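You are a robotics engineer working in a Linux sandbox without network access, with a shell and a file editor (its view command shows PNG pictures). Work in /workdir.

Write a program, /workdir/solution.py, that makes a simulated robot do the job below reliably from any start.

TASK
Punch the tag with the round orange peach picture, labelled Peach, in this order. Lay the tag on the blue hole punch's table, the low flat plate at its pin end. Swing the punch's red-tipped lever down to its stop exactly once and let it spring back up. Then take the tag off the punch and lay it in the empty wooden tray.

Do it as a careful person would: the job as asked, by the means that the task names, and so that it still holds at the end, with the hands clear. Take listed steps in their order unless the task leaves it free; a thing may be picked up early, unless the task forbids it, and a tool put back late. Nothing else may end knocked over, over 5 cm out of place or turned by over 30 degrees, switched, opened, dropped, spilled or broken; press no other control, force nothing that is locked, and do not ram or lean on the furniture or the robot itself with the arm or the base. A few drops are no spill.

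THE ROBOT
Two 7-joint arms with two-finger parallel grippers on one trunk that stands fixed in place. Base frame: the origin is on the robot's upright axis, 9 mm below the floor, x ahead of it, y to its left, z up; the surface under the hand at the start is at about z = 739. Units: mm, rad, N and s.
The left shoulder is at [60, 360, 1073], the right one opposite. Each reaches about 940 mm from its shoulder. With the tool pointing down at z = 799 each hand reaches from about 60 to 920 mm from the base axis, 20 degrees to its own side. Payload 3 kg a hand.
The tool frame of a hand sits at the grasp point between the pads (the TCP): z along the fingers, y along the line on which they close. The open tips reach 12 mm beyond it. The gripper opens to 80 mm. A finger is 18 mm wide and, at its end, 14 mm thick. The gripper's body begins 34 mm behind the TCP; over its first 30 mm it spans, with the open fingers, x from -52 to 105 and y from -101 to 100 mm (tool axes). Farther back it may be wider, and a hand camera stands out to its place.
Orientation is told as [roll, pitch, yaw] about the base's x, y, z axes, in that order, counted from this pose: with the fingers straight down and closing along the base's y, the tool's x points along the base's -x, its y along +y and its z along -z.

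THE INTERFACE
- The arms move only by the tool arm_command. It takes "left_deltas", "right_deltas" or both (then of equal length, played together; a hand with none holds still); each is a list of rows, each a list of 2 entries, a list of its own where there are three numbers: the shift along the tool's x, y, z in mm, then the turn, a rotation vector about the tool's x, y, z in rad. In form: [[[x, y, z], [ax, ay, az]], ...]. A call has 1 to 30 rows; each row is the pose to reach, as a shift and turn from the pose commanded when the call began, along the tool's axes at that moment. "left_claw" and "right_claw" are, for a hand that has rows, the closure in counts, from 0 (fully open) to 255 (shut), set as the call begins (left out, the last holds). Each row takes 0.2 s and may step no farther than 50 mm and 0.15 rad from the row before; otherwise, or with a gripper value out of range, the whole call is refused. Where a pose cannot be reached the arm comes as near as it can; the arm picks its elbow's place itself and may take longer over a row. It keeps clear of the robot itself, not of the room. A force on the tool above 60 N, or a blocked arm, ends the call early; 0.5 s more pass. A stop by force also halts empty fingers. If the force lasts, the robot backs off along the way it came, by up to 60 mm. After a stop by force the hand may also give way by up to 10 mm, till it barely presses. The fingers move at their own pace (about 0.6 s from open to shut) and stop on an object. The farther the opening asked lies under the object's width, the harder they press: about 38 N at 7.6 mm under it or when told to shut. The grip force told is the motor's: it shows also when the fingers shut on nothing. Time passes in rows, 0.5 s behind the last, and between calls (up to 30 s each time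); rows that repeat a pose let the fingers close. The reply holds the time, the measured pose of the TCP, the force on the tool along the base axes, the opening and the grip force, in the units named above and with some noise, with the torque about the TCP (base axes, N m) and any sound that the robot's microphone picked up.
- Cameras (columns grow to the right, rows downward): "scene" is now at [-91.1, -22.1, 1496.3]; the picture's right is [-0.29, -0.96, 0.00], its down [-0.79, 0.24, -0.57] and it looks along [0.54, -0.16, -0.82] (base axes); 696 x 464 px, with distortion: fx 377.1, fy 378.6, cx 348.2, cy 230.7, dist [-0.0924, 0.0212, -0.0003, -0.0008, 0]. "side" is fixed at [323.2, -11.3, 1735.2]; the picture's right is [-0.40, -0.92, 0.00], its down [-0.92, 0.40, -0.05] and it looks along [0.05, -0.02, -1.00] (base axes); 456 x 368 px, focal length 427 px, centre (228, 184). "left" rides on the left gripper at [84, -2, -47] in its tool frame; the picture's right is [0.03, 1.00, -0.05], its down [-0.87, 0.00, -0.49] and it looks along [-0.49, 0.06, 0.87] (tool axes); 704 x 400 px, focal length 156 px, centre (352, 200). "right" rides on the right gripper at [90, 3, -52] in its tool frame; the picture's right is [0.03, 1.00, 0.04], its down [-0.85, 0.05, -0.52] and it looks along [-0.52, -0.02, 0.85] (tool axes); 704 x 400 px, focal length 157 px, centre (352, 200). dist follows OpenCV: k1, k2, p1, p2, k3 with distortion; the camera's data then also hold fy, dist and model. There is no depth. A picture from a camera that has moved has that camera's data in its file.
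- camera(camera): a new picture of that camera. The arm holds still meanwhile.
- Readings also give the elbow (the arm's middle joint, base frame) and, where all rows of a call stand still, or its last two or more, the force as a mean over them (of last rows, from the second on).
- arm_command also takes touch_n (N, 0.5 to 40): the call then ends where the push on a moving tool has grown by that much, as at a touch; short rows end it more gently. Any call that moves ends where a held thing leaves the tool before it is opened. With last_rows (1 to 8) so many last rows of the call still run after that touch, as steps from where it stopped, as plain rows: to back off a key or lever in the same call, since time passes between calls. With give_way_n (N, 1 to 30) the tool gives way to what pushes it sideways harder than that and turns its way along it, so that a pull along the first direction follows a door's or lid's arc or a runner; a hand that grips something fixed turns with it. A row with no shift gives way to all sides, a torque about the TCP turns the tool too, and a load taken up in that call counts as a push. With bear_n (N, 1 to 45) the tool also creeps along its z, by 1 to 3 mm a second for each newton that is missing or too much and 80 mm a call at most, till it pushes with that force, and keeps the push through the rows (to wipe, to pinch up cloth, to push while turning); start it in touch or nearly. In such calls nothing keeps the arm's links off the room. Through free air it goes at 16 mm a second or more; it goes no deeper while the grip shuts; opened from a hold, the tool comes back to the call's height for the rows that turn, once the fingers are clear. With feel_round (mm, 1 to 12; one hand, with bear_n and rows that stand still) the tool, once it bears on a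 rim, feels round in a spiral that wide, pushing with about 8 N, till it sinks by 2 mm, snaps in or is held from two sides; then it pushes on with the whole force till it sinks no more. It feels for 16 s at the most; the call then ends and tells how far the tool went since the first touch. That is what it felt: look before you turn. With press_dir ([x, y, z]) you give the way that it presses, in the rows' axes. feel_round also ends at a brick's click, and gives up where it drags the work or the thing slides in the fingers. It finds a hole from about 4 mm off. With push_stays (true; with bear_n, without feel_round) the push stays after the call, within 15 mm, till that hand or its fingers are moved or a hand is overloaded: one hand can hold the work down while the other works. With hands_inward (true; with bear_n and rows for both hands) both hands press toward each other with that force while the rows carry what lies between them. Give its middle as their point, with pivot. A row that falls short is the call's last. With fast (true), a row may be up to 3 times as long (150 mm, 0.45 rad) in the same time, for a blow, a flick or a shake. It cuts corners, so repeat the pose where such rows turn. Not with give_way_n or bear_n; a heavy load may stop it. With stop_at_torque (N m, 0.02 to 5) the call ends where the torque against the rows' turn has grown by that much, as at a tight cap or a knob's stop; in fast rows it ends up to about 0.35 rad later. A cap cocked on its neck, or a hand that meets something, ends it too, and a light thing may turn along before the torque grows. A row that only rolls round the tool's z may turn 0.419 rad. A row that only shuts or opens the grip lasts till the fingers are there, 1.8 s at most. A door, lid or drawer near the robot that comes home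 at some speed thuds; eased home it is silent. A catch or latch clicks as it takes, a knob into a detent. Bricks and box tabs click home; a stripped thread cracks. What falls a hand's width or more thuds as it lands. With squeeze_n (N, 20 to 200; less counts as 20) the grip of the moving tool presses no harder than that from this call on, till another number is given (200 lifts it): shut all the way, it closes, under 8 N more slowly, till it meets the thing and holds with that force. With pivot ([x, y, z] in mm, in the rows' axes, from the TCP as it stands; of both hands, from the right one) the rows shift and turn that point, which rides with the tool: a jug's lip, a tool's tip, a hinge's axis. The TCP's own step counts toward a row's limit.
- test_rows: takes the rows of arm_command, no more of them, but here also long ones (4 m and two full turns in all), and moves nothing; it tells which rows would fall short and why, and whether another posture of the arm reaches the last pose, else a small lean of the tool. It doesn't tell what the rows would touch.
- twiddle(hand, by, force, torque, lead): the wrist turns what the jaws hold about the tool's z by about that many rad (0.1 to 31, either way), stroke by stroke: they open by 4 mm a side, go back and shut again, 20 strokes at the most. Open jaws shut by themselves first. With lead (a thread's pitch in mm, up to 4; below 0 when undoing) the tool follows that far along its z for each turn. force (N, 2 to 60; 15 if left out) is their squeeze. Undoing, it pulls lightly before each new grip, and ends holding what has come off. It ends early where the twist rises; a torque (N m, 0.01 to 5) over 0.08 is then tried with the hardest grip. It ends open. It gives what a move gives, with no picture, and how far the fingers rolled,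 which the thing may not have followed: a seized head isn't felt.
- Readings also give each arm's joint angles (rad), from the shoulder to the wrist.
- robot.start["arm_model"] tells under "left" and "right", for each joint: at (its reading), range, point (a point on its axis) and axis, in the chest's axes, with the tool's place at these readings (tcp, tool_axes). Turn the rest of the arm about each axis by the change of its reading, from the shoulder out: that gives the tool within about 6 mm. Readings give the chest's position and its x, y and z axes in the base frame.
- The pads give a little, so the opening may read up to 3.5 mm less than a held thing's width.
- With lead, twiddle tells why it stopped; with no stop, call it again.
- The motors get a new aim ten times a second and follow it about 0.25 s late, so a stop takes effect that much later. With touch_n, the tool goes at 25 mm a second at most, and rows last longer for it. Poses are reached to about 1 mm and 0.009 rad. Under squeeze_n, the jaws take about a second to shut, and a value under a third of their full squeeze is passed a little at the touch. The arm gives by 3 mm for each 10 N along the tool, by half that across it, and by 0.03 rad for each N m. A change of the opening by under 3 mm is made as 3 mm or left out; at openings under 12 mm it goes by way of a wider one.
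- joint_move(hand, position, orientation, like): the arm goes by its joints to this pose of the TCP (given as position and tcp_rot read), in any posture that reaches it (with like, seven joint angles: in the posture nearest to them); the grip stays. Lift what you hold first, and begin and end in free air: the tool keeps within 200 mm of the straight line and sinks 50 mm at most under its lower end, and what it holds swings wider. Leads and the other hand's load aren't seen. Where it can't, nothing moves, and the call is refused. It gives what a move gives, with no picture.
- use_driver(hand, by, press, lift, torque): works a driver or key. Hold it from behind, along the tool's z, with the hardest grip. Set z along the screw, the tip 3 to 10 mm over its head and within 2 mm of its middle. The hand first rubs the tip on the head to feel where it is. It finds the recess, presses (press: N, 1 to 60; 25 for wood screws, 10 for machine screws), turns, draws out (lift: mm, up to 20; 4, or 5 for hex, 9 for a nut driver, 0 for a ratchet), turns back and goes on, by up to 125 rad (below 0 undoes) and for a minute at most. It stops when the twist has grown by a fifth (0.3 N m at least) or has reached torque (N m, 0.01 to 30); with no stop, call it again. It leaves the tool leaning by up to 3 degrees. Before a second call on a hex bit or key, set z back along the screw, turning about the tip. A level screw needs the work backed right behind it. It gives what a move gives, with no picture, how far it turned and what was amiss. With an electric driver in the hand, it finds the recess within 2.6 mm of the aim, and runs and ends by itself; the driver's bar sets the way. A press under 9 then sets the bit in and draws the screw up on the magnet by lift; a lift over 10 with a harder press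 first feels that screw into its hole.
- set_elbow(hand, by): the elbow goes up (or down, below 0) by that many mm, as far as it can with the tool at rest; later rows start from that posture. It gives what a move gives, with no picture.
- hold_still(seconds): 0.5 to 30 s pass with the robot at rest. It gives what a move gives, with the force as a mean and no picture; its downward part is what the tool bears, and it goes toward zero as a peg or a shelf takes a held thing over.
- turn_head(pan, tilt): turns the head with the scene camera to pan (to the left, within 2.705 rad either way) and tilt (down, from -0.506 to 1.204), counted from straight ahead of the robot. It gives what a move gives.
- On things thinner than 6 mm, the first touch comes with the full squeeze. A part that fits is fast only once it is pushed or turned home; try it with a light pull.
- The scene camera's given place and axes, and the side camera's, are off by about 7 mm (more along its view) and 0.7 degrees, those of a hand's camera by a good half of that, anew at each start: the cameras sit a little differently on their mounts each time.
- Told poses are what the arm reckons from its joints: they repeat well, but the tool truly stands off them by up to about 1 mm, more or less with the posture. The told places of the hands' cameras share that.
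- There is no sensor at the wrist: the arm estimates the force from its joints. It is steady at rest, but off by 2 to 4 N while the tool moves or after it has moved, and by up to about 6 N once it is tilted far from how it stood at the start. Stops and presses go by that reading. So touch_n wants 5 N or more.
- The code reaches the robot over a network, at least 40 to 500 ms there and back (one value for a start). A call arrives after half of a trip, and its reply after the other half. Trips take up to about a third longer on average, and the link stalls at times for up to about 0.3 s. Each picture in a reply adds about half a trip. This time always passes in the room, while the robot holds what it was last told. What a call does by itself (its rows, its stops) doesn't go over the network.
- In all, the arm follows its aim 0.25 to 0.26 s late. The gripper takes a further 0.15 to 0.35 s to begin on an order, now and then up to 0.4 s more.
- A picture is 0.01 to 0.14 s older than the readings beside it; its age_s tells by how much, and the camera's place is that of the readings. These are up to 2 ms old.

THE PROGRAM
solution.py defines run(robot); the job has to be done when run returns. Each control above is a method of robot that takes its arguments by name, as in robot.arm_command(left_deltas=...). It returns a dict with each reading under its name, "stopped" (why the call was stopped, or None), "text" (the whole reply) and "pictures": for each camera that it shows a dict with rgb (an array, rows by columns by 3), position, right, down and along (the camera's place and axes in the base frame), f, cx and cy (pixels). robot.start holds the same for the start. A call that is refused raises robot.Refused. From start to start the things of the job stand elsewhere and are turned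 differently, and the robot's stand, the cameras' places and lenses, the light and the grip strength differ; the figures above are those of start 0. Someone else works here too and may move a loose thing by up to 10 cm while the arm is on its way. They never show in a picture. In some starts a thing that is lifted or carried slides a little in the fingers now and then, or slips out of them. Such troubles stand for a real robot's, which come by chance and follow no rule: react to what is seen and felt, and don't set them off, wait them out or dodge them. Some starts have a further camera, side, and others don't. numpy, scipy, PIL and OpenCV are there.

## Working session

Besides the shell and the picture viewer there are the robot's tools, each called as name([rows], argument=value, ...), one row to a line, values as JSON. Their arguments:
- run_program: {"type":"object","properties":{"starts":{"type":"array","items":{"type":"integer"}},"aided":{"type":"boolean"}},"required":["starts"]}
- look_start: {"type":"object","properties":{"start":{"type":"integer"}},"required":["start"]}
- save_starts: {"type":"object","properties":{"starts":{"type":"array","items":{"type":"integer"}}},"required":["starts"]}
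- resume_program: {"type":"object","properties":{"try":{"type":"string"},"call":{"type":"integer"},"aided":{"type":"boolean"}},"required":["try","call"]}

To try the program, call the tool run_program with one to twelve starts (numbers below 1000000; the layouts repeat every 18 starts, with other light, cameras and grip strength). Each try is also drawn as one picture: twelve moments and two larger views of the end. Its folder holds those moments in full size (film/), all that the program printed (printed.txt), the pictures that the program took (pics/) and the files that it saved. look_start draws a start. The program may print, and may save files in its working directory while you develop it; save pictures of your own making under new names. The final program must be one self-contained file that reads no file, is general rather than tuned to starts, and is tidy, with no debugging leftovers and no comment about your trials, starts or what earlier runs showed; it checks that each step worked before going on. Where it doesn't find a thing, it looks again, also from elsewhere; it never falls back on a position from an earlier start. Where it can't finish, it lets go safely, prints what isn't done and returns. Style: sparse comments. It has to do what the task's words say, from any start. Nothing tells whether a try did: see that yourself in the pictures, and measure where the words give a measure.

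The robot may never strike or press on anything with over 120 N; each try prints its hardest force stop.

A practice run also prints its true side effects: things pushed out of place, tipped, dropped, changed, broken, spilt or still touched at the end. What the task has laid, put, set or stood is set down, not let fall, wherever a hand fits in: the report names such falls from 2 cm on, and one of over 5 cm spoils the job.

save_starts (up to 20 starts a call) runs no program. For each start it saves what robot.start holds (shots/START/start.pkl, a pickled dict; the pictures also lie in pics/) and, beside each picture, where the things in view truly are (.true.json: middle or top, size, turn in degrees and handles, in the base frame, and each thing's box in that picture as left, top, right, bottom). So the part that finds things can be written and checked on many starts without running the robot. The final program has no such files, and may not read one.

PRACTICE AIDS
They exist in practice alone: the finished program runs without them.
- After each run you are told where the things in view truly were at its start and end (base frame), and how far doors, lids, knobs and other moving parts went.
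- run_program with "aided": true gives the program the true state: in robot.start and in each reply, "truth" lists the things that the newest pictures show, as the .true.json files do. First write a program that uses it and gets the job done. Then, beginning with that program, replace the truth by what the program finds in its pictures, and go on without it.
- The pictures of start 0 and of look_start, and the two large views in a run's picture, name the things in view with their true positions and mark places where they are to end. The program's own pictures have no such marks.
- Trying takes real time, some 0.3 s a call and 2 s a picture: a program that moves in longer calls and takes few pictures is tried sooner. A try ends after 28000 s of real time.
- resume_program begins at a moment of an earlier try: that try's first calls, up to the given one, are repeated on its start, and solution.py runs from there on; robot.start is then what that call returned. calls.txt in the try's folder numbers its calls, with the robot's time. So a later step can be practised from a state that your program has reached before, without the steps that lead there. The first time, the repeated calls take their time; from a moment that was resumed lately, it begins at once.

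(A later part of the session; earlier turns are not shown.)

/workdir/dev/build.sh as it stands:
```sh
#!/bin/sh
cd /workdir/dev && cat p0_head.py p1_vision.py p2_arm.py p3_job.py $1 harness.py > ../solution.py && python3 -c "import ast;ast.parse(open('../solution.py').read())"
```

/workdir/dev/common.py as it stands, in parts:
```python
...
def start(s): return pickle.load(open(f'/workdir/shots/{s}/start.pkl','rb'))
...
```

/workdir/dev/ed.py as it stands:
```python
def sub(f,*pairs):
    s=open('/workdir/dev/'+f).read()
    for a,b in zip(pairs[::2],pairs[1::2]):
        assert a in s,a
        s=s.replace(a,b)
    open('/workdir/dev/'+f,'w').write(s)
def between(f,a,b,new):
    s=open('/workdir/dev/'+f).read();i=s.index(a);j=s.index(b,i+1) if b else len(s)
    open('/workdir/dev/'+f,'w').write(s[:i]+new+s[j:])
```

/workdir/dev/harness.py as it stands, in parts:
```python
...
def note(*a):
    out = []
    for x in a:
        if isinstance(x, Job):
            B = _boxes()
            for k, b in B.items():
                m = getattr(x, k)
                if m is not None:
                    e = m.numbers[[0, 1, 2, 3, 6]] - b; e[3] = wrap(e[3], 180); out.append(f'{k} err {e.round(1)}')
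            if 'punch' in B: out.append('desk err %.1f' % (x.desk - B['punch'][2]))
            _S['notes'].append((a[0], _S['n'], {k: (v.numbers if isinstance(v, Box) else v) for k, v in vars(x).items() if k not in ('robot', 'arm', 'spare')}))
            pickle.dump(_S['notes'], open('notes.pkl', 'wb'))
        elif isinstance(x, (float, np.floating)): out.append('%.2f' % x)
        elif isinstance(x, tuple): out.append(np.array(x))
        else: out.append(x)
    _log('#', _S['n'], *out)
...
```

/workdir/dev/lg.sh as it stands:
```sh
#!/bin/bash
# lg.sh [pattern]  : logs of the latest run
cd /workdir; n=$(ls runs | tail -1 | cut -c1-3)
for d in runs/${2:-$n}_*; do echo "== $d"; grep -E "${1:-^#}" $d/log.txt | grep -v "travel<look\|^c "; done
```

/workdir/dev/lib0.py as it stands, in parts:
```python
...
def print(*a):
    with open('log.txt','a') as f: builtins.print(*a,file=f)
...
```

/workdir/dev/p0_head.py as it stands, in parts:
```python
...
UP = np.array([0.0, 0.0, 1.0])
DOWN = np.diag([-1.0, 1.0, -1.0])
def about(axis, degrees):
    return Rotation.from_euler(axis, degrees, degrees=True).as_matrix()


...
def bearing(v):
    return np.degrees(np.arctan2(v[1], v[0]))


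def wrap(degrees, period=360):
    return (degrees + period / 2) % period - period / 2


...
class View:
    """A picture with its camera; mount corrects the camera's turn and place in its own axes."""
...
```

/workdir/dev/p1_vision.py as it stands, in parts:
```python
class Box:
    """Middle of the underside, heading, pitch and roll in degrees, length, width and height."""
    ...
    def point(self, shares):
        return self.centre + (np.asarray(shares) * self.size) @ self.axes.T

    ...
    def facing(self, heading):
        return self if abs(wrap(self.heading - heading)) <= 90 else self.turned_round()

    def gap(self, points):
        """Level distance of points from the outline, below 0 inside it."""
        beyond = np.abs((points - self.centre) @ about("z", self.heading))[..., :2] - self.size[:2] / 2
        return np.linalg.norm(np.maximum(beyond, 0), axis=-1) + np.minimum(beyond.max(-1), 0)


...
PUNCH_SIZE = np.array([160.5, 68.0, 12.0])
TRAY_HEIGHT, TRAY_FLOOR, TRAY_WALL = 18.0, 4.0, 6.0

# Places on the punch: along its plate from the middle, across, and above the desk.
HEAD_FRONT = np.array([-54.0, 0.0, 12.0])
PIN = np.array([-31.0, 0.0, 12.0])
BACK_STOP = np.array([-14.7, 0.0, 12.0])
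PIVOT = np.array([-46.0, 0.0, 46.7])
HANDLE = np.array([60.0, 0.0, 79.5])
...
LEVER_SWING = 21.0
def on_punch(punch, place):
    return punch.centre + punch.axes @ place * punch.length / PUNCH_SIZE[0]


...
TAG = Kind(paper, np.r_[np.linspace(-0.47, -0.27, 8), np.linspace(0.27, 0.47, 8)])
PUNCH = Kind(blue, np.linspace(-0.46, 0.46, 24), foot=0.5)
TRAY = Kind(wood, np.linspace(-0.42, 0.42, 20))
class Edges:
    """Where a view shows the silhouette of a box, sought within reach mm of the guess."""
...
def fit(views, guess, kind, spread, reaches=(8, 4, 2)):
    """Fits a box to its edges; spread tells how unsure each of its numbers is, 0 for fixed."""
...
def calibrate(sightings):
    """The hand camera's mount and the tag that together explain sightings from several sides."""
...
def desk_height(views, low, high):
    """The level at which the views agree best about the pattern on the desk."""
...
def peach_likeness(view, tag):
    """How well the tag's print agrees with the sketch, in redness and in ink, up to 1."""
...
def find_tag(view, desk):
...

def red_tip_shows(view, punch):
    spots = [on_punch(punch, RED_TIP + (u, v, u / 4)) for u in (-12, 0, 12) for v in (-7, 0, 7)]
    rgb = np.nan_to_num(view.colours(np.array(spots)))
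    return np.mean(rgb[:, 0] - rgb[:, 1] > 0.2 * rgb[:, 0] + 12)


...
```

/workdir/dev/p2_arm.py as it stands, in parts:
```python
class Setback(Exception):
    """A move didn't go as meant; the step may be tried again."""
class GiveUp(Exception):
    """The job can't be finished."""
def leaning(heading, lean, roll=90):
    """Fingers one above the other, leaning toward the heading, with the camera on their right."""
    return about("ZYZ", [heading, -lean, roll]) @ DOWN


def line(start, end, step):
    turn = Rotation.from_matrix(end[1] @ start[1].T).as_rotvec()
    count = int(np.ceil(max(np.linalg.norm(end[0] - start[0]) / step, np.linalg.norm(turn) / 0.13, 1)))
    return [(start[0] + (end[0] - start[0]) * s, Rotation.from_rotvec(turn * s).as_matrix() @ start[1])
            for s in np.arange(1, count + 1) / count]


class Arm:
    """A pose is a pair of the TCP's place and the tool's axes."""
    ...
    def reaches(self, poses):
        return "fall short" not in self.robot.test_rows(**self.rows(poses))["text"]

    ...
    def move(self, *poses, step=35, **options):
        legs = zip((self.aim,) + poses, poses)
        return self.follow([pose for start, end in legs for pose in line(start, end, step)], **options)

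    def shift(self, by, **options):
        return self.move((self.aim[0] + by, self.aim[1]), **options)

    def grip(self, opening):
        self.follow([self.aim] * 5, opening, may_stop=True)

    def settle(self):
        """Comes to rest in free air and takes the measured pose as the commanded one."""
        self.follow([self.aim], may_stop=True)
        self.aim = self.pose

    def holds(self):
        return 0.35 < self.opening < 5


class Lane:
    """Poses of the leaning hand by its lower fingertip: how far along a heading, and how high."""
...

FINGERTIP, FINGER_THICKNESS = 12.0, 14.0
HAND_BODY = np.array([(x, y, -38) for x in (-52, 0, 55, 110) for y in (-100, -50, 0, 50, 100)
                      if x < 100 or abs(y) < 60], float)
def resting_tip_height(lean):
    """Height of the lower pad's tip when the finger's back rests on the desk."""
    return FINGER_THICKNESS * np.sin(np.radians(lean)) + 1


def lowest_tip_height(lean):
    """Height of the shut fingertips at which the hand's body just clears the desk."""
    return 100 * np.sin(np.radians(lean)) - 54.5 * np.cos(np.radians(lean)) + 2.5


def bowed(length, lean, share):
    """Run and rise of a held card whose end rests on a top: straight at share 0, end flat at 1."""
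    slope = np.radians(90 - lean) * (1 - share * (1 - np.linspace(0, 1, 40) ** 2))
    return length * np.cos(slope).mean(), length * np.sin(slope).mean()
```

View /workdir/view/a.png

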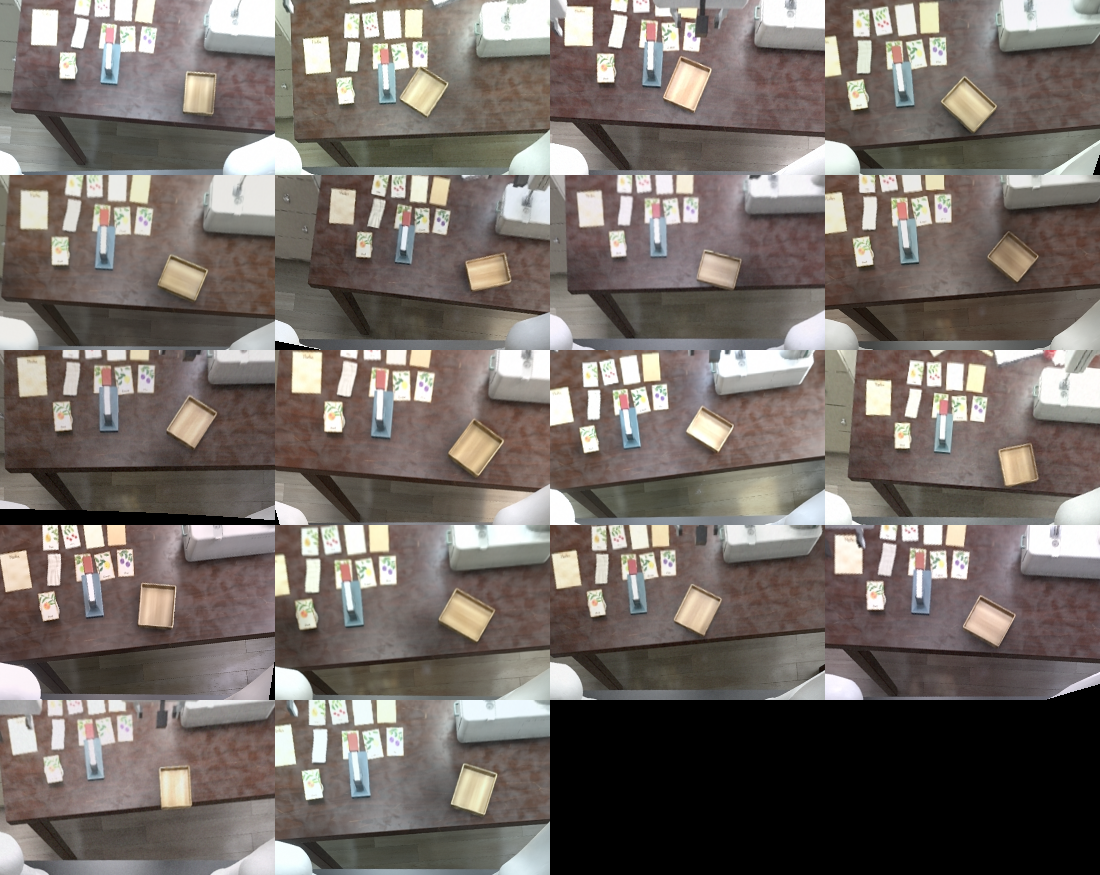

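```bash
cd /workdir/dev; cat > p3_job.py <<'E'


SHOULDER = np.array([60.0, -360.0, 1073.0])
SLIDES = (12, 12, 0, 9, 0, 0, 0, 0, 0)
LIES_ANY_WAY = (12, 12, 12, 9, 9, 6, 0, 0, 0)


def apart(a, b):
    return np.linalg.norm((a.centre - b.centre)[:2]) + abs(wrap(a.heading - b.heading, 180))


def note(*a):
    pass


class Job:
    def __init__(self, robot):
        self.robot = robot
        self.arm, self.spare_arm = Arm(robot, "right"), Arm(robot, "left")
        self.mount = np.zeros(6)
        self.desk = self.tag = self.reel = self.punch = self.tray = None
        self.free_length = 0.0
        self.deepest_swing = 0.0

    # Moving about

    def clear(self, pose):
        """Whether the hand and its load are above the low things on the desk and off the punch."""
        reach = FINGERTIP + self.free_length * self.arm.holds()
        half = self.arm.opening / 2 + FINGER_THICKNESS
        front = [(0, -half, FINGERTIP), (0, half, FINGERTIP)] + [(x, 0, reach) for x in (-32, 0, 32)]
        return self.free(pose[0] + np.r_[HAND_BODY, front] @ pose[1].T, 25)

    def free(self, points, height):
        along = (points - self.punch.centre) @ self.punch.axes[:, 0]
        top = np.where(self.punch.gap(points) < 20, np.interp(along, (-75, -68, 95), (22, 75, 125)), height)
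        return np.all(points[:, 2] > self.desk + top)

    def route(self, pose):
        for level in min(self.arm.aim[0][2], pose[0][2]) + np.arange(0, 200, 12):
            ends = [(np.r_[place[:2], max(place[2], level)], axes) for place, axes in (self.arm.aim, pose)]
            if self.punch is None or all(map(self.clear, line(*ends, 15))):
                break
        return ends + [pose]

    def travel(self, pose, **options):
        route = self.route(pose)
        if not self.arm.reaches(route):
            raise Setback("a place is out of reach")
        self.arm.move(*route, **options)
        self.arm.settle()

    # Finding things

    def view(self, camera="right"):
        picture = self.robot.camera(camera=camera)["pictures"][camera]
        return View(picture, self.mount * (camera == "right"))

    def look(self, target, distance, turn=0, lean=20, roll=50):
        """A picture from the hand, which leans away from its shoulder as far as its reach asks."""
        offset = (25, 0, distance + self.free_length * self.arm.holds())
        for less_turn, more_lean in ((1, 0), (1, -15), (0.5, 10), (1, -30), (0, 20), (0, -45)):
            axes = leaning(bearing(target - SHOULDER) + turn * less_turn, lean + more_lean, roll)
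            if self.arm.reaches(self.route((target - axes @ offset, axes))):
                break
        self.travel((target - axes @ offset, axes), opening=0)
        return self.view()

    def overviews(self):
        yield self.view("scene")
        for x, y in ((480, 100), (450, -200), (480, 330), (620, 150)):
            yield self.look(np.array([x, y, self.desk]), 250, lean=25)
            self.robot.turn_head(pan=float(np.arctan2(y, x)), tilt=0.95)
            yield self.view("scene")

    def search(self, finder, name, *views):
        for view in itertools.chain(views, self.overviews()):
            found = finder(view, self.desk)
            if found:
                return found
        raise Setback(f"the {name} was not found")

    def confirm(self, box, kind):
        """The box as the hand now sees it, or None if it is no longer there."""
        seen = fit([self.view()], box, kind, SLIDES, (6, 3, 2))
        note("confirm", seen.support, seen.numbers[:4] - box.numbers[:4])
        ends, sides = seen.support.reshape(2, 2).max(1)
        return seen if apart(seen, box) < 9 and min(ends, sides) > 0.45 else None

    def measure_camera(self):
        tag = self.search(find_tag, "peach tag")
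        sightings = []
        for stance in ((170, 0, 25, -70), (150, 30, 35, -20), (130, 0, 25, 110), (190, -20, 45, 40), (120, -50, 45, 90)):
            view = self.look(tag.centre, *stance)
            seen = find_tag(view, self.desk)
            if seen:
                tag = fit([view], seen.facing(tag.heading), TAG, np.zeros(9), (2,))
                sightings.append(tag)
        mount, tag, support = calibrate(sightings) if len(sightings) >= 4 else (None, None, 0)
        note("calib", len(sightings), mount, support)
        if support < 0.7:
            raise Setback("the views of the peach tag don't agree")
        self.mount, self.tag = mount, tag.facing(self.punch.heading)
        self.reel = self.tag.centre

    def measure_punch(self, height_spread=0):
        above = self.look(self.punch.centre, 210, 30, 20, -40)
        self.punch = guess = self.search(find_punch, "punch", above)
        front = self.look(guess.centre, 200, -50, 40, 90)
        punch = fit([above, front], guess, PUNCH, (12, 12, height_spread, 9, 0, 0, 12, 5, 0), (12, 6, 3, 2))
        note("punch", punch.support)
        if min(e.support(punch).mean() for e in punch.edges) < 0.4:
            raise Setback("the views of the punch don't agree")
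        self.punch = punch

    def measure_tray(self):
        self.tray = self.tray or self.search(find_tray, "tray")
        for _ in range(3):
            guess, self.tray = self.tray, self.search(find_tray, "tray", self.look(self.tray.centre, 190, 0, 10, 30))
            if np.linalg.norm(self.tray.centre - guess.centre) < 50 and self.confirm(self.tray, TRAY):
                note("tray", self)
                return
        self.tray = None
        raise Setback("the views of the tray don't agree")

    def locate_tag(self):
        """Measures how the tag lies, beginning where it is thought to be."""
        for _ in range(3):
            views = [self.look(self.tag.centre, *stance) for stance in ((165, 0, 30, 10), (130, -50, 45, 90))]
            for guess in itertools.chain([self.tag], (tag_of_size(v, self.desk, self.tag.size) for v in views)):
                tag = guess and fit(views, guess, TAG, LIES_ANY_WAY, (14, 8, 4, 2, 2)).facing(self.punch.heading)
                if tag and shows_tag(views, tag):
                    self.tag = tag
                    note("located", self, tag.numbers[4:6], self.seat_error())
                    return
            seen = self.search(find_tag, "peach tag", *views)
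            self.tag = Box(seen.numbers[:6], self.tag.size)
        raise Setback("the views of the peach tag don't agree")

    def seat_error(self):
        """How far the tag's end lies short of the back stop and beside it, and the tag's skew."""
        short, aside, _ = (on_punch(self.punch, BACK_STOP) - self.tag.point((0.5, 0, 0))) @ self.punch.axes
        return short, abs(aside), abs(wrap(self.tag.heading - self.punch.heading))

    def in_slot(self):
        short, aside, skew = self.seat_error()
        above = self.tag.point((0.5, 0, 0))[2] - on_punch(self.punch, BACK_STOP)[2]
        return -8 < short < 34 and aside < 28 and skew < 35 and abs(above) < 6

    # Handling the tag

    def touch(self, pose, margin):
        """Lowers the hand to a pose in which it should just touch; returns how much higher it does."""
        self.arm.move((pose[0] + margin * UP, pose[1]), step=10)
        self.arm.settle()
        touched = self.arm.move((pose[0] - (margin + 3) * UP, pose[1]), step=1, touch_n=6, may_stop=True)
        excess = self.arm.pose[0][2] - pose[0][2]
        note("touch", touched, excess)
        if not touched or abs(excess) > margin - 1:
            raise Setback("the desk wasn't felt where it should be")
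        return excess

    def reach_under(self, lean, opening):
        """Sets the lower finger on the desk before the tag's near end; returns the lane from that end."""
        lane = Lane(self.tag.point(NEAR_END), self.desk, self.tag.heading)
        self.travel(lane.pose(-14, 40, lean, opening), opening=opening)
        self.desk += self.touch(lane.pose(-14, resting_tip_height(lean), lean, opening), 9)
        self.punch = Box(self.punch.centre[:2], self.desk, self.punch.numbers[3:])
        seen = self.confirm(self.tag, TAG)
        if not seen:
            raise Setback("the tag has moved")
        self.tag = seen
        note("under", self)
        return Lane(seen.point(NEAR_END), self.desk, seen.heading)

    def scoop(self):
        """Takes the overhanging end; the grip shuts fully only after a lift, so that the tag isn't kinked."""
        lean, opening = 40, 46
        lane = self.reach_under(lean, opening)
        tip = resting_tip_height(lean) + 0.5
        under = (self.tag.point(NEAR_END)[2] - self.desk - tip) * np.tan(np.radians(lean))
        self.arm.move(lane.pose(under + 1.5, tip, lean, opening), step=4)
        self.arm.grip(4.5)
        self.arm.shift(11 * UP, step=4)
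        self.arm.grip(0)
        self.free_length = self.tag.length - 9
        self.carry(lane.pose(25, 108, 45), lane.pose(-45, 108, 45))

    def draw_out(self):
        """Takes the end that juts out of the punch; the back stop lets it ride up the lower pad."""
        lean, opening = 35, 28
        lane = self.reach_under(lean, opening)
        tip = resting_tip_height(lean) + 0.3
        slack = max(self.seat_error()[0], 0)
        self.arm.move(lane.pose(slack + 3.5, tip, lean, opening), step=3)
        self.arm.move(lane.pose(slack + 6, tip + 8, 38, opening), lane.pose(slack + 10, 24, 44, opening), step=3)
        self.arm.grip(0)
        self.free_length = self.tag.length - 14
        self.carry(lane.pose(slack - 35, 35, 45), lane.pose(slack - 65, 100, 45))

    def carry(self, *poses):
        if not self.arm.holds():
            raise Setback("the tag wasn't caught")
        self.arm.move(*poses, step=12)

    def pick_up(self):
        if self.in_slot():
            self.draw_out()
        elif self.tag.point(NEAR_END)[2] > self.desk + 14:
            self.scoop()
        else:
            raise GiveUp("flat")
        if not self.arm.holds():
            raise Setback("the tag slipped out")

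    def laying(self, lane, end, level, lean, share):
        """The pose that puts the held tag's far end at this place, bowed by this share."""
        run, rise = bowed(self.free_length, lean, share)
        return lane.pose(end - run, max(level + rise, lowest_tip_height(lean)), lean)

    def insert(self):
        stop = on_punch(self.punch, BACK_STOP)
        lane = Lane(stop, self.desk, self.punch.heading)
        plate, landing = stop[2] - self.desk, -0.35 * self.punch.length
        self.travel(self.laying(lane, landing - 15, plate + 17, 45, 0), step=25)
        if not self.confirm(self.punch, PUNCH):
            self.measure_punch()
            return
        self.arm.move(*[self.laying(lane, landing, plate, 45, share) for share in (0, 0.5, 1)], step=6)
        self.arm.move(self.laying(lane, -4, plate, 45, 1), step=4)
        self.tag = Box(stop - self.tag.length / 2 * lane.ahead, lane.heading, 0, 0, self.tag.size)
        self.arm.grip(20)
        self.arm.grip(56)
        self.arm.shift(-20 * lane.ahead, step=5)
        self.arm.shift(30 * UP)

    def nudge(self, distance):
        edge, axes = self.tag.point(NEAR_END), self.punch.axes @ DOWN
        behind = np.r_[edge[:2], self.desk + FINGERTIP + 1.5] - (FINGER_WIDTH / 2 + 8) * self.punch.axes[:, 0]
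        self.travel((behind + 30 * UP, axes), opening=0)
        self.arm.move((behind, axes), (behind + (8 + distance) * self.punch.axes[:, 0], axes), (behind, axes), step=4)
        self.arm.shift(30 * UP)

    def tray_approach(self):
        """A lane and lean at which the tag fits the tray, the hand misses the punch and the arm reaches."""
        choices = itertools.product((0, 180), (0, -12, 12, -24, 24), range(45, 10, -5))

        def cost(choice):
            way, skew, lean = choice
            return abs(wrap(self.tray.heading + way + skew - self.punch.heading - 25)) / 3 + abs(skew) / 2 - lean

        for way, skew, lean in sorted(choices, key=cost):
            spare = self.tray.size - 2 * TRAY_WALL - np.abs(about("z", skew)) @ self.tag.size
            lane = Lane(self.tray.centre, self.desk, wrap(self.tray.heading + way + skew))
            poses = [self.laying(lane, self.tag.length / 2 + 2, TRAY_FLOOR + above, lean, share)
                     for above, share in ((25, 0), (0, 0), (0, 0.5), (0, 1))]
            body = poses[-1][0] + HAND_BODY @ poses[-1][1].T
            if spare[:2].min() > 16 and self.free(body, -9) and self.arm.reaches(self.route(poses[0]) + poses):
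                note("approach", lane.heading, skew, lean)
                return lane, poses
        raise GiveUp("the tray is out of reach")

    def lay_down(self):
        lane, poses = self.tray_approach()
        self.travel(poses[0], step=25)
        if not self.confirm(self.tray, TRAY):
            self.measure_tray()
            return
        self.arm.move(*poses[1:], step=6)
        self.tag = Box(lane.origin + 8 * lane.ahead + TRAY_FLOOR * UP, lane.heading, 0, 0, self.tag.size)
        self.arm.grip(16)
        self.arm.grip(28)
        self.arm.shift(-8 * lane.ahead, step=3)
        self.arm.shift(80 * UP, step=12)

    def swing_lever(self):
        """Leads the handle down its arc in small steps, through the cut and onto the stop, and back."""
        pivot = on_punch(self.punch, PIVOT)
        lever = (on_punch(self.punch, HANDLE) - pivot) @ self.punch.axes

        def pose(angle):
            return pivot + self.punch.axes @ about("y", angle) @ lever + FINGERTIP * UP, self.punch.axes @ DOWN

        self.travel((pose(0)[0] + 50 * UP, pose(0)[1]), opening=0)
        self.confirm(self.punch, PUNCH)
        self.confirm(self.tag, TAG)
        self.arm.move(pose(-4), step=10)
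        idle = self.arm.force[2]
        for angle in np.arange(3, 42, 1.5):
            stopped = self.arm.move(pose(angle), pose(angle), step=3, may_stop=True)
            rise = self.arm.pose[0][2] - FINGERTIP - pivot[2]
            swing = np.degrees(np.arctan2(lever[2], lever[0]) - np.arcsin(rise / np.linalg.norm(lever)))
            stalled = swing < self.deepest_swing + 0.3 and swing > LEVER_SWING - 3
            self.deepest_swing = max(self.deepest_swing, swing)
            if stopped or self.arm.force[2] - idle > (14 if stalled else 50):
                break
        note("lever", angle, swing, self.arm.force)
        self.arm.move(*[pose(a) for a in np.linspace(swing, -8, 10)], step=4)
        self.arm.shift(40 * UP)

    # The steps: each looks first, tells whether it is done and otherwise acts once.

    def survey(self):
        if self.desk is None:
            hands = min(self.spare_arm.pose[0][2], self.arm.pose[0][2])
            views = [View(self.robot.start["pictures"][name]) for name in ("scene", "left", "right")]
            self.desk = desk_height(views, hands - 450, hands - 170)
        self.spare_arm.move((np.array([380, 680, self.desk + 380]), DOWN))
        self.travel((np.array([430, -80, self.desk + 330]), DOWN), opening=0)
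        self.punch = self.search(find_punch, "punch")
        self.measure_camera()
        self.measure_punch(height_spread=15)
        self.desk = self.punch.centre[2]
        note("survey", self)
        return True

    def lay_on_punch(self):
        if not self.arm.holds():
            self.locate_tag()
            short, aside, skew = self.seat_error()
            if self.in_slot() and aside < 10 and skew < 12:
                return short < 6 or self.nudge(short - 3)
            self.pick_up()
        self.insert()
        return False

    def punch_once(self):
        if self.deepest_swing < 8:
            self.swing_lever()
        if self.deepest_swing < LEVER_SWING - 3:
            raise GiveUp("the lever didn't reach its stop")
        return red_tip_shows(self.look(self.punch.centre, 210, 30, 35, 0), self.punch) > 0.5

    def lay_in_tray(self):
        if not self.arm.holds() or self.tray is None:
            self.measure_tray()
        if not self.arm.holds():
            self.locate_tag()
            corners = self.tag.point(CORNERS)
            if self.tray.gap(corners).max() < 0 and corners[:, 2].max() < self.desk + TRAY_HEIGHT - 3:
                return True
            self.pick_up()
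        self.lay_down()
        return False

    def persist(self, step):
        trouble = "it didn't come out right"
        for _ in range(5):
            try:
                if step():
                    return
            except (Setback, self.robot.Refused) as setback:
                trouble = setback
                note("SETBACK", str(setback))
                self.arm.shift(max(self.desk + 90 - self.arm.aim[0][2], 0) * UP, step=12, may_stop=True)
        raise GiveUp(trouble)


def run(robot):
    job = Job(robot)
    steps = [(job.survey, "finding the things"), (job.lay_on_punch, "laying the tag on the punch"),
             (job.punch_once, "punching it"), (job.lay_in_tray, "laying it in the tray")]
    try:
        while steps:
            job.persist(steps[0][0])
            steps.pop(0)
    except GiveUp as reason:
        print(f"Not done: {', '.join(name for _, name in steps)} ({reason}).")
E
python3 - <<'E'
from ed import *
sub('p1_vision.py','def red_tip_shows','''def tag_of_size(view, desk, size):
    """The tag as one view shows it, at the distance that its known size tells."""
    tag = find_tag(view, desk)
    return tag and Box(view.place + (tag.centre - view.place) * size[1] / tag.width, tag.numbers[3:6], size)


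def shows_tag(views, tag):
    support = [Edges(view, tag, TAG, 2).support(tag, 1.6).mean() for view in views]
    note("shows", np.array(support), np.array([peach_likeness(view, tag) for view in views]))
    return min(support) > 0.5 and max(peach_likeness(view, tag) for view in views) > 0.35


def red_tip_shows''','''HEAD_FRONT = np.array([-54.0, 0.0, 12.0])
PIN = np.array([-31.0, 0.0, 12.0])
BACK_STOP = np.array([-14.7, 0.0, 12.0])''','BACK_STOP = np.array([-14.7, 0.0, 11.8])','''TRAY_HEIGHT, TRAY''','''NEAR_END = (-0.5, 0, 0)
CORNERS = [(u, v, 0) for u in (-0.5, 0.5) for v in (-0.5, 0.5)]
TRAY_HEIGHT, TRAY''')
sub('p2_arm.py','FINGERTIP, FINGER_THICKNESS = 12.0, 14.0','FINGERTIP, FINGER_THICKNESS, FINGER_WIDTH = 12.0, 14.0, 18.0')
sub('harness.py',"if m is not None:","if m is not None and (k == 'tag') == (a[0] in ('located', 'under')):")
E
./build.sh
```

```text
(no output)
```

run_program(starts=[1,5,11,13], aided=true)

```text
start 1: the program ran to its end; ended at 46 s after 41 calls; force stops 0; side effects: none; picture: runs/014_start1/film.png
truly, at the start (base frame, mm): peach tag middle [465.0, 244.0, 741.0], its own corners [[411.0, 268.0, 741.0], [418.0, 209.0, 741.0], [519.0, 220.0, 741.0], [512.0, 280.0, 741.0]], 100% lying open; tag punch's table top [437.0, 78.0, 732.0], turned -88.0 degrees; tag punch lever middle [526.0, 82.0, 784.0], turned to -0.0 degrees (shut 0.0, open 21.0); wooden tag tray middle [468.0, -66.0, 729.0], turned 147.0 degrees; cream ribbon reel middle [465.0, 244.0, 730.0], turned -88.0 degrees; muslin strip middle [613.0, 220.0, 720.0], its own corners [[556.0, 249.0, 720.0], [554.0, 201.0, 720.0], [671.0, 191.0, 720.0], [672.0, 240.0, 720.0]], 100% lying open; tag punch middle [504.0, 81.0, 746.0], turned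 -88.0 degrees; journal page middle [624.0, 367.0, 720.0], its own corners [[548.0, 411.0, 720.0], [558.0, 310.0, 720.0], [701.0, 323.0, 720.0], [691.0, 425.0, 720.0]], 100% lying open; plum tag middle [627.0, -51.0, 720.0], its own corners [[576.0, -21.0, 720.0], [576.0, -81.0, 720.0], [677.0, -82.0, 720.0], [678.0, -22.0, 720.0]], 100% lying open; lemon tag middle [620.0, 29.0, 720.0], its own corners [[565.0, 51.0, 720.0], [574.0, -8.0, 720.0], [674.0, 7.0, 720.0], [665.0, 66.0, 720.0]], 100% lying open; apple tag middle [620.0, 109.0, 720.0], its own corners [[569.0, 139.0, 720.0], [569.0, 79.0, 720.0], [671.0, 80.0, 720.0], [670.0, 140.0, 720.0]], 100% lying open; thread tension dial middle [659.0, -414.0, 950.0], turned to 90.0 degrees (shut 0.0, open 180.0); needle bar middle [691.0, -360.0, 857.0], slid to 0.0 (shut -1.0, open 21.0); bobbin cover middle [633.0, -363.0, 796.0], slid to 0.0 (shut 0.0, open 35.0); accessory drawer middle [679.0, -297.0, 759.0], slid to 0.0 (shut 0.0, open 54.0); pear picture middle [745.0, 227.0, 720.0], its own corners [[697.0, 257.0, 720.0], [696.0, 199.0, 720.0], [792.0, 197.0, 720.0], [794.0, 255.0, 720.0]], 100% lying open
truly, at the end (base frame, mm): peach tag middle [465.0, 244.0, 741.0], its own corners [[411.0, 268.0, 741.0], [418.0, 209.0, 741.0], [519.0, 220.0, 741.0], [512.0, 280.0, 741.0]], 100% lying open; tag punch's table top [437.0, 78.0, 732.0], turned -88.0 degrees; tag punch lever middle [526.0, 82.0, 784.0], turned to -0.0 degrees (shut 0.0, open 21.0); wooden tag tray middle [468.0, -66.0, 729.0], turned 147.0 degrees; tag punch middle [504.0, 81.0, 746.0], turned -88.0 degrees; cream ribbon reel middle [465.0, 244.0, 730.0], turned -88.0 degrees; apple tag middle [620.0, 109.0, 720.0], its own corners [[569.0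, 139.0, 720.0], [569.0, 79.0, 720.0], [671.0, 80.0, 720.0], [670.0, 140.0, 720.0]], 100% lying open; muslin strip middle [613.0, 220.0, 720.0], its own corners [[556.0, 249.0, 720.0], [554.0, 201.0, 720.0], [671.0, 191.0, 720.0], [672.0, 240.0, 720.0]], 100% lying open; lemon tag middle [620.0, 29.0, 720.0], its own corners [[565.0, 51.0, 720.0], [574.0, -8.0, 720.0], [674.0, 7.0, 720.0], [665.0, 66.0, 720.0]], 100% lying open; plum tag middle [627.0, -51.0, 720.0], its own corners [[576.0, -21.0, 720.0], [576.0, -81.0, 720.0], [677.0, -82.0, 720.0], [678.0, -22.0, 720.0]], 100% lying open; journal page middle [624.0, 367.0, 720.0], its own corners [[548.0, 411.0, 720.0], [558.0, 310.0, 720.0], [701.0, 323.0, 720.0], [691.0, 425.0, 720.0]], 100% lying open; cherry picture middle [748.0, 150.0, 720.0], its own corners [[696.0, 172.0, 720.0], [704.0, 115.0, 720.0], [800.0, 127.0, 720.0], [792.0, 185.0, 720.0]], 100% lying open; beige backing card middle [749.0, 62.0, 720.0], its own corners [[691.0, 92.0, 720.0], [696.0, 24.0, 720.0], [807.0, 33.0, 720.0], [802.0, 101.0, 720.0]], 100% lying open; pear picture middle [745.0, 227.0, 720.0], its own corners [[697.0, 257.0, 720.0], [696.0, 199.0, 720.0], [792.0, 197.0, 720.0], [794.0, 255.0, 720.0]], 100% lying open; brown backing card middle [753.0, -25.0, 720.0], its own corners [[697.0, 10.0, 720.0], [697.0, -58.0, 720.0], [808.0, -59.0, 720.0], [809.0, 9.0, 720.0]], 100% lying open
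truly, parts that move: tag punch lever turns from 0 (shut) to 21 (open) degrees: -0 at the start, -0 to -0 on the way, -0 at the end; thread tension dial turns from 0 (shut) to 180 (open) degrees: 90 at the start, 90 to 90 on the way, 90 at the end; needle bar slides from -1 (shut) to 21 (open) mm: 0 at the start, 0 to 0 on the way, 0 at the end; bobbin cover slides from 0 (shut) to 35 (open) mm: 0 at the start, 0 to 0 on the way, 0 at the end; accessory drawer slides from 0 (shut) to 54 (open) mm: 0 at the start, 0 to 0 on the way, 0 at the end; presser foot slides from 0 (shut) to 9 (open) mm: 6 at the start, 6 to 6 on the way, 6 at the end; presser foot lever turns from 0 (shut) to 70 (open) degrees: 70 at the start, 70 to 70 on the way, 70 at the end; punch pin slides from 0 (shut) to 5 (open) mm: -0 at the start, -0 to -0 on the way, -0 at the end
CRASH

start 5: the program ran to its end; ended at 43 s after 41 calls; force stops 0; side effects: none; picture: runs/014_start5/film.png
truly, at the start (base frame, mm): peach tag middle [542.0, 167.0, 724.0], its own corners [[494.0, 198.0, 724.0], [492.0, 140.0, 724.0], [590.0, 136.0, 724.0], [592.0, 194.0, 724.0]], 100% lying open; tag punch's table top [491.0, 13.0, 716.0], turned -97.0 degrees; tag punch lever middle [575.0, 3.0, 766.0], turned to -0.0 degrees (shut 0.0, open 21.0); wooden tag tray middle [441.0, -322.0, 713.0], turned 103.0 degrees; thread tension dial middle [628.0, -490.0, 927.0], turned to 90.0 degrees (shut 0.0, open 180.0); needle bar middle [666.0, -444.0, 837.0], slid to 0.0 (shut -1.0, open 21.0); cream ribbon reel middle [542.0, 167.0, 714.0], turned -97.0 degrees; bobbin cover middle [611.0, -437.0, 777.0], slid to 0.0 (shut 0.0, open 34.0); journal page middle [713.0, 260.0, 704.0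], its own corners [[647.0, 313.0, 704.0], [640.0, 215.0, 704.0], [779.0, 207.0, 704.0], [785.0, 305.0, 704.0]], 100% lying open; presser foot middle [679.0, -445.0, 812.0], slid to 5.8 (shut 0.0, open 8.0); muslin strip middle [680.0, 121.0, 705.0], its own corners [[629.0, 158.0, 705.0], [621.0, 112.0, 705.0], [730.0, 86.0, 705.0], [739.0, 131.0, 705.0]], 100% lying open; stitch width dial middle [611.0, -568.0, 898.0], turned to 96.0 degrees (shut 0.0, open 120.0); brown thread bobbin middle [629.0, -440.0, 769.0], turned -97.0 degrees; feed dog middle [665.0, -444.0, 776.0], slid to -0.0 (shut -1.0, open 3.0); accessory drawer middle [665.0, -381.0, 742.0], slid to 0.0 (shut 0.0, open 52.0); presser foot lever middle [771.0, -445.0, 864.0], turned to 70.0 degrees (shut 0.0, open 70.0)
truly, at the end (base frame, mm): peach tag middle [542.0, 167.0, 724.0], its own corners [[494.0, 198.0, 724.0], [492.0, 140.0, 724.0], [590.0, 136.0, 724.0], [592.0, 194.0, 724.0]], 100% lying open; tag punch's table top [491.0, 13.0, 716.0], turned -97.0 degrees; tag punch lever middle [575.0, 3.0, 766.0], turned to -0.0 degrees (shut 0.0, open 21.0); wooden tag tray middle [441.0, -322.0, 713.0], turned 103.0 degrees; tag punch middle [554.0, 5.0, 730.0], turned -97.0 degrees; cream ribbon reel middle [542.0, 167.0, 714.0], turned -97.0 degrees; apple tag middle [669.0, 15.0, 705.0], its own corners [[625.0, 51.0, 705.0], [617.0, -7.0, 705.0], [714.0, -21.0, 705.0], [722.0, 36.0, 705.0]], 100% lying open; muslin strip middle [680.0, 121.0, 705.0], its own corners [[629.0, 158.0, 705.0], [621.0, 112.0, 705.0], [730.0, 86.0, 705.0], [739.0, 131.0, 705.0]], 100% lying open; lemon tag middle [657.0, -62.0, 705.0], its own corners [[608.0, -32.0, 705.0], [607.0, -90.0, 705.0], [706.0,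 -91.0, 705.0], [706.0, -33.0, 705.0]], 100% lying open; plum tag middle [652.0, -139.0, 705.0], its own corners [[608.0, -103.0, 705.0], [599.0, -160.0, 705.0], [695.0, -176.0, 705.0], [705.0, -119.0, 705.0]], 100% lying open; journal page middle [713.0, 260.0, 704.0], its own corners [[647.0, 313.0, 704.0], [640.0, 215.0, 704.0], [779.0, 207.0, 704.0], [785.0, 305.0, 704.0]], 100% lying open; cherry picture middle [798.0, 34.0, 704.0], its own corners [[752.0, 63.0, 704.0], [750.0, 7.0, 704.0], [844.0, 5.0, 704.0], [845.0, 61.0, 704.0]], 100% lying open; beige backing card middle [785.0, -49.0, 705.0], its own corners [[734.0, -12.0, 705.0], [729.0, -78.0, 705.0], [836.0, -86.0, 705.0], [841.0, -21.0, 705.0]], 100% lying open; pear picture middle [806.0, 108.0, 704.0], its own corners [[765.0, 144.0, 704.0], [755.0, 89.0, 704.0], [847.0, 72.0, 704.0], [857.0, 127.0, 704.0]], 100% lying open; brown backing card middle [776.0, -133.0, 705.0], its own corners [[728.0, -92.0, 705.0], [717.0, -156.0, 705.0], [823.0, -174.0, 705.0], [834.0, -109.0, 705.0]], 100% lying open
truly, parts that move: tag punch lever turns from 0 (shut) to 21 (open) degrees: -0 at the start, -0 to -0 on the way, -0 at the end; thread tension dial turns from 0 (shut) to 180 (open) degrees: 90 at the start, 90 to 90 on the way, 90 at the end; needle bar slides from -1 (shut) to 21 (open) mm: 0 at the start, 0 to 0 on the way, 0 at the end; bobbin cover slides from 0 (shut) to 34 (open) mm: 0 at the start, 0 to 0 on the way, 0 at the end; presser foot slides from 0 (shut) to 8 (open) mm: 5.8 at the start, 5.8 to 5.8 on the way, 5.8 at the end; stitch width dial turns from 0 (shut) to 120 (open) degrees: 96 at the start, 96 to 96 on the way, 96 at the end; feed dog slides from -1 (shut) to 3 (open) mm: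 -0 at the start, -0 to -0 on the way, -0 at the end; accessory drawer slides from 0 (shut) to 52 (open) mm: 0 at the start, 0 to 0 on the way, 0 at the end
CRASH

start 11: the program ran to its end; ended at 43 s after 41 calls; force stops 0; side effects: none; picture: runs/014_start11/film.png
truly, at the start (base frame, mm): peach tag middle [488.0, 207.0, 736.0], its own corners [[438.0, 237.0, 736.0], [438.0, 178.0, 736.0], [538.0, 178.0, 736.0], [538.0, 237.0, 736.0]], 100% lying open; tag punch's table top [443.0, 48.0, 728.0], turned -94.0 degrees; tag punch lever middle [530.0, 42.0, 779.0], turned to -0.0 degrees (shut 0.0, open 21.0); wooden tag tray middle [379.0, -257.0, 725.0], turned 12.0 degrees; thread take-up link middle [610.0, -401.0, 968.0], slid to 0.0 (shut -2.0, open 34.0); thread tension dial middle [607.0, -456.0, 943.0], turned to 90.0 degrees (shut 0.0, open 180.0); needle bar middle [644.0, -407.0, 851.0], slid to 0.0 (shut -1.0, open 21.0); presser foot lever middle [750.0, -403.0, 878.0], turned to 70.0 degrees (shut 0.0, open 70.0); presser foot middle [656.0, -408.0, 826.0], slid to 5.9 (shut 0.0, open 9.0); bobbin cover middle [587.0, -403.0, 791.0], slid to 0.0 (shut 0.0, open 34.0); feed dog middle [643.0, -407.0, 790.0], slid to -0.0 (shut -1.0, open 3.0); brown thread bobbin middle [605.0, -404.0, 782.0], turned -94.0 degrees; accessory drawer middle [639.0, -343.0, 755.0], slid to 0.0 (shut 0.0, open 53.0); rotary hook middle [605.0, -404.0, 772.0], turned to -0.0 degrees (shut 0.0, open 360.0); stitch width dial middle [594.0, -536.0, 913.0], turned to 96.0 degrees (shut 0.0, open 120.0); brown thread spool middle [675.0, -581.0, 1006.0], turned -94.0 degrees
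truly, at the end (base frame, mm): peach tag middle [488.0, 207.0, 736.0], its own corners [[438.0, 237.0, 736.0], [438.0, 178.0, 736.0], [538.0, 178.0, 736.0], [538.0, 237.0, 736.0]], 100% lying open; tag punch's table top [443.0, 48.0, 728.0], turned -94.0 degrees; tag punch lever middle [530.0, 42.0, 779.0], turned to -0.0 degrees (shut 0.0, open 21.0); wooden tag tray middle [379.0, -257.0, 725.0], turned 12.0 degrees; tag punch middle [508.0, 44.0, 742.0], turned -94.0 degrees; cream ribbon reel middle [488.0, 207.0, 726.0], turned -94.0 degrees; apple tag middle [625.0, 59.0, 717.0], its own corners [[578.0, 93.0, 717.0], [572.0, 35.0, 717.0], [671.0, 25.0, 717.0], [677.0, 83.0, 717.0]], 100% lying open; lemon tag middle [616.0, -19.0, 717.0], its own corners [[565.0, 8.0, 717.0], [567.0, -51.0, 717.0], [667.0, -47.0, 717.0], [664.0, 12.0, 717.0]], 100% lying open; muslin strip middle [630.0, 168.0, 717.0], its own corners [[577.0, 202.0, 717.0], [571.0, 155.0, 717.0], [683.0, 134.0, 717.0], [690.0, 180.0, 717.0]], 100% lying open; plum tag middle [614.0, -98.0, 717.0], its own corners [[568.0, -63.0, 717.0], [561.0, -122.0, 717.0], [660.0, -134.0, 717.0], [667.0, -75.0, 717.0]], 100% lying open; journal page middle [657.0, 310.0, 717.0], its own corners [[587.0, 361.0, 717.0], [586.0, 261.0, 717.0], [726.0, 259.0, 717.0], [728.0, 359.0, 717.0]], 100% lying open; cherry picture middle [754.0, 85.0, 717.0], its own corners [[706.0, 112.0, 717.0], [707.0, 55.0, 717.0], [802.0, 57.0, 717.0], [801.0, 114.0, 717.0]], 100% lying open; beige backing card middle [746.0, -1.0, 717.0], its own corners [[692.0, 34.0, 717.0], [690.0, -32.0, 717.0], [799.0, -36.0, 717.0], [801.0, 31.0, 717.0]], 100% lying open; pear picture middle [759.0, 160.0, 717.0], its own corners [[716.0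, 195.0, 717.0], [708.0, 139.0, 717.0], [802.0, 126.0, 717.0], [810.0, 182.0, 717.0]], 100% lying open; brown backing card middle [740.0, -86.0, 717.0], its own corners [[690.0, -46.0, 717.0], [682.0, -112.0, 717.0], [790.0, -125.0, 717.0], [798.0, -59.0, 717.0]], 100% lying open
truly, parts that move: tag punch lever turns from 0 (shut) to 21 (open) degrees: -0 at the start, -0 to -0 on the way, -0 at the end; thread take-up link slides from -2 (shut) to 34 (open) mm: 0 at the start, 0 to 0 on the way, 0 at the end; thread tension dial turns from 0 (shut) to 180 (open) degrees: 90 at the start, 90 to 90 on the way, 90 at the end; needle bar slides from -1 (shut) to 21 (open) mm: 0 at the start, 0 to 0 on the way, 0 at the end; presser foot lever turns from 0 (shut) to 70 (open) degrees: 70 at the start, 70 to 70 on the way, 70 at the end; presser foot slides from 0 (shut) to 9 (open) mm: 5.9 at the start, 5.9 to 5.9 on the way, 5.9 at the end; bobbin cover slides from 0 (shut) to 34 (open) mm: 0 at the start, 0 to 0 on the way, 0 at the end; feed dog slides from -1 (shut) to 3 (open) mm: -0 at the start, -0 to -0 on the way, -0 at the end
CRASH

start 13: the program ran to its end; ended at 39 s after 41 calls; force stops 0; side effects: none; picture: runs/014_start13/film.png
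truly, at the start (base frame, mm): peach tag middle [453.0, 382.0, 818.0], its own corners [[392.0, 405.0, 818.0], [403.0, 340.0, 818.0], [514.0, 358.0, 818.0], [503.0, 424.0, 818.0]], 100% lying open; tag punch's table top [433.0, 197.0, 809.0], turned -85.0 degrees; tag punch lever middle [530.0, 206.0, 867.0], turned to -0.0 degrees (shut 0.0, open 21.0); wooden tag tray middle [459.0, -248.0, 806.0], turned 61.0 degrees; thread tension dial middle [706.0, -335.0, 1051.0], turned to 90.0 degrees (shut 0.0, open 180.0); cream ribbon reel middle [453.0, 382.0, 807.0], turned -85.0 degrees; muslin strip middle [619.0, 363.0, 797.0], its own corners [[554.0, 392.0, 797.0], [555.0, 339.0, 797.0], [684.0, 335.0, 797.0], [683.0, 389.0, 797.0]], 100% lying open; bobbin cover middle [675.0, -280.0, 880.0], slid to 0.0 (shut 0.0, open 39.0); presser foot middle [753.0, -272.0, 920.0], slid to 6.6 (shut 0.0, open 10.0); journal page middle [623.0, 527.0, 796.0], its own corners [[536.0, 571.0, 796.0], [552.0, 460.0, 796.0], [709.0, 483.0, 796.0], [693.0, 594.0, 796.0]], 100% lying open; brown thread bobbin middle [695.0, -278.0, 870.0], turned -85.0 degrees; accessory drawer middle [722.0, -204.0, 840.0], slid to 0.0 (shut 0.0, open 60.0); tag punch middle [506.0, 204.0, 826.0], turned -85.0 degrees; presser foot lever middle [856.0, -250.0, 979.0], turned to 70.0 degrees (shut 0.0, open 70.0); apple tag middle [633.0, 242.0, 797.0], its own corners [[574.0, 271.0, 797.0], [578.0, 205.0, 797.0], [691.0, 212.0, 797.0], [687.0, 278.0, 797.0]], 100% lying open; stitch width dial middle [707.0, -426.0, 1018.0], turned to 96.0 degrees (shut 0.0, open 120.0)
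truly, at the end (base frame, mm): peach tag middle [453.0, 382.0, 818.0], its own corners [[392.0, 405.0, 818.0], [403.0, 340.0, 818.0], [514.0, 358.0, 818.0], [503.0, 424.0, 818.0]], 100% lying open; tag punch's table top [433.0, 197.0, 809.0], turned -85.0 degrees; tag punch lever middle [530.0, 206.0, 867.0], turned to -0.0 degrees (shut 0.0, open 21.0); wooden tag tray middle [459.0, -248.0, 806.0], turned 61.0 degrees; tag punch middle [506.0, 204.0, 826.0], turned -85.0 degrees; cream ribbon reel middle [453.0, 382.0, 807.0], turned -85.0 degrees; apple tag middle [633.0, 242.0, 797.0], its own corners [[574.0, 271.0, 797.0], [578.0, 205.0, 797.0], [691.0, 212.0, 797.0], [687.0, 278.0, 797.0]], 100% lying open; lemon tag middle [637.0, 153.0, 797.0], its own corners [[575.0, 174.0, 797.0], [588.0, 109.0, 797.0], [699.0, 131.0, 797.0], [685.0, 196.0, 797.0]], 100% lying open; muslin strip middle [619.0, 363.0, 797.0], its own corners [[554.0, 392.0, 797.0], [555.0, 339.0, 797.0], [684.0, 335.0, 797.0], [683.0, 389.0, 797.0]], 100% lying open; plum tag middle [650.0, 64.0, 797.0], its own corners [[592.0, 95.0, 797.0], [595.0, 29.0, 797.0], [707.0, 34.0, 797.0], [704.0, 100.0, 797.0]], 100% lying open; journal page middle [623.0, 527.0, 796.0], its own corners [[536.0, 571.0, 796.0], [552.0, 460.0, 796.0], [709.0, 483.0, 796.0], [693.0, 594.0, 796.0]], 100% lying open; beige backing card middle [778.0, 197.0, 797.0], its own corners [[712.0, 226.0, 797.0], [722.0, 152.0, 797.0], [844.0, 168.0, 797.0], [834.0, 242.0, 797.0]], 100% lying open; cherry picture middle [772.0, 294.0, 796.0], its own corners [[713.0, 316.0, 796.0], [725.0, 252.0, 796.0], [831.0, 272.0, 796.0], [819.0, 335.0, 796.0]], 100% lying open; pear picture middle [764.0, 379.0, 796.0], its own corners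 [[709.0, 410.0, 796.0], [711.0, 345.0, 796.0], [818.0, 348.0, 796.0], [817.0, 412.0, 796.0]], 100% lying open
truly, parts that move: tag punch lever turns from 0 (shut) to 21 (open) degrees: -0 at the start, -0 to -0 on the way, -0 at the end; thread tension dial turns from 0 (shut) to 180 (open) degrees: 90 at the start, 90 to 90 on the way, 90 at the end; bobbin cover slides from 0 (shut) to 39 (open) mm: 0 at the start, 0 to 0 on the way, 0 at the end; presser foot slides from 0 (shut) to 10 (open) mm: 6.6 at the start, 6.6 to 6.6 on the way, 6.6 at the end; accessory drawer slides from 0 (shut) to 60 (open) mm: 0 at the start, 0 to 0 on the way, 0 at the end; presser foot lever turns from 0 (shut) to 70 (open) degrees: 70 at the start, 70 to 70 on the way, 70 at the end; stitch width dial turns from 0 (shut) to 120 (open) degrees: 96 at the start, 96 to 96 on the way, 96 at the end; stitch length dial turns from 0 (shut) to 90 (open) degrees: 60 at the start, 60 to 60 on the way, 60 at the end
CRASH
```

```bash
cd /workdir; dev/lg.sh '^#|m [0-9]+ (scoop|carry)' | cut -c1-170
```

```text
== runs/014_start1
# 31 calib 5 [ 0.    0.    0.02 -0.26 -2.92 -7.3 ] 0.98
# 41 punch [1.   0.6  0.94 0.62]
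# Traceback (most recent call last):
== runs/014_start11
# 31 calib 5 [-0.    0.01  0.   -3.81  3.9   4.53] 1.00
# 41 punch [1.   0.56 0.94 0.52]
# Traceback (most recent call last):
== runs/014_start13
# 31 calib 5 [ 0.   -0.   -0.   -1.81  2.7  -5.57] 0.98
# 41 punch [1.   0.58 0.9  0.21]
# Traceback (most recent call last):
== runs/014_start5
# 31 calib 5 [-0.    0.   -0.01  1.99 -3.86  0.38] 0.98
# 41 punch [1.   0.44 0.79 0.54]
# Traceback (most recent call last):
```

```bash
cd /workdir; tail -8 runs/014_start5/log.txt; sed -i "s/'spare')/'spare_arm')/" dev/harness.py; dev/build.sh
```

```text
  File "solution.py", line 801, in survey
    note("survey", self)
    ~~~~^^^^^^^^^^^^^^^^
  File "solution.py", line 890, in note
    pickle.dump(_S['notes'], open('notes.pkl', 'wb'))
    ~~~~~~~~~~~^^^^^^^^^^^^^^^^^^^^^^^^^^^^^^^^^^^^^^
_pickle.PicklingError: Can't pickle <class '<run_path>.Arm'>: import of module '<run_path>' failed
```

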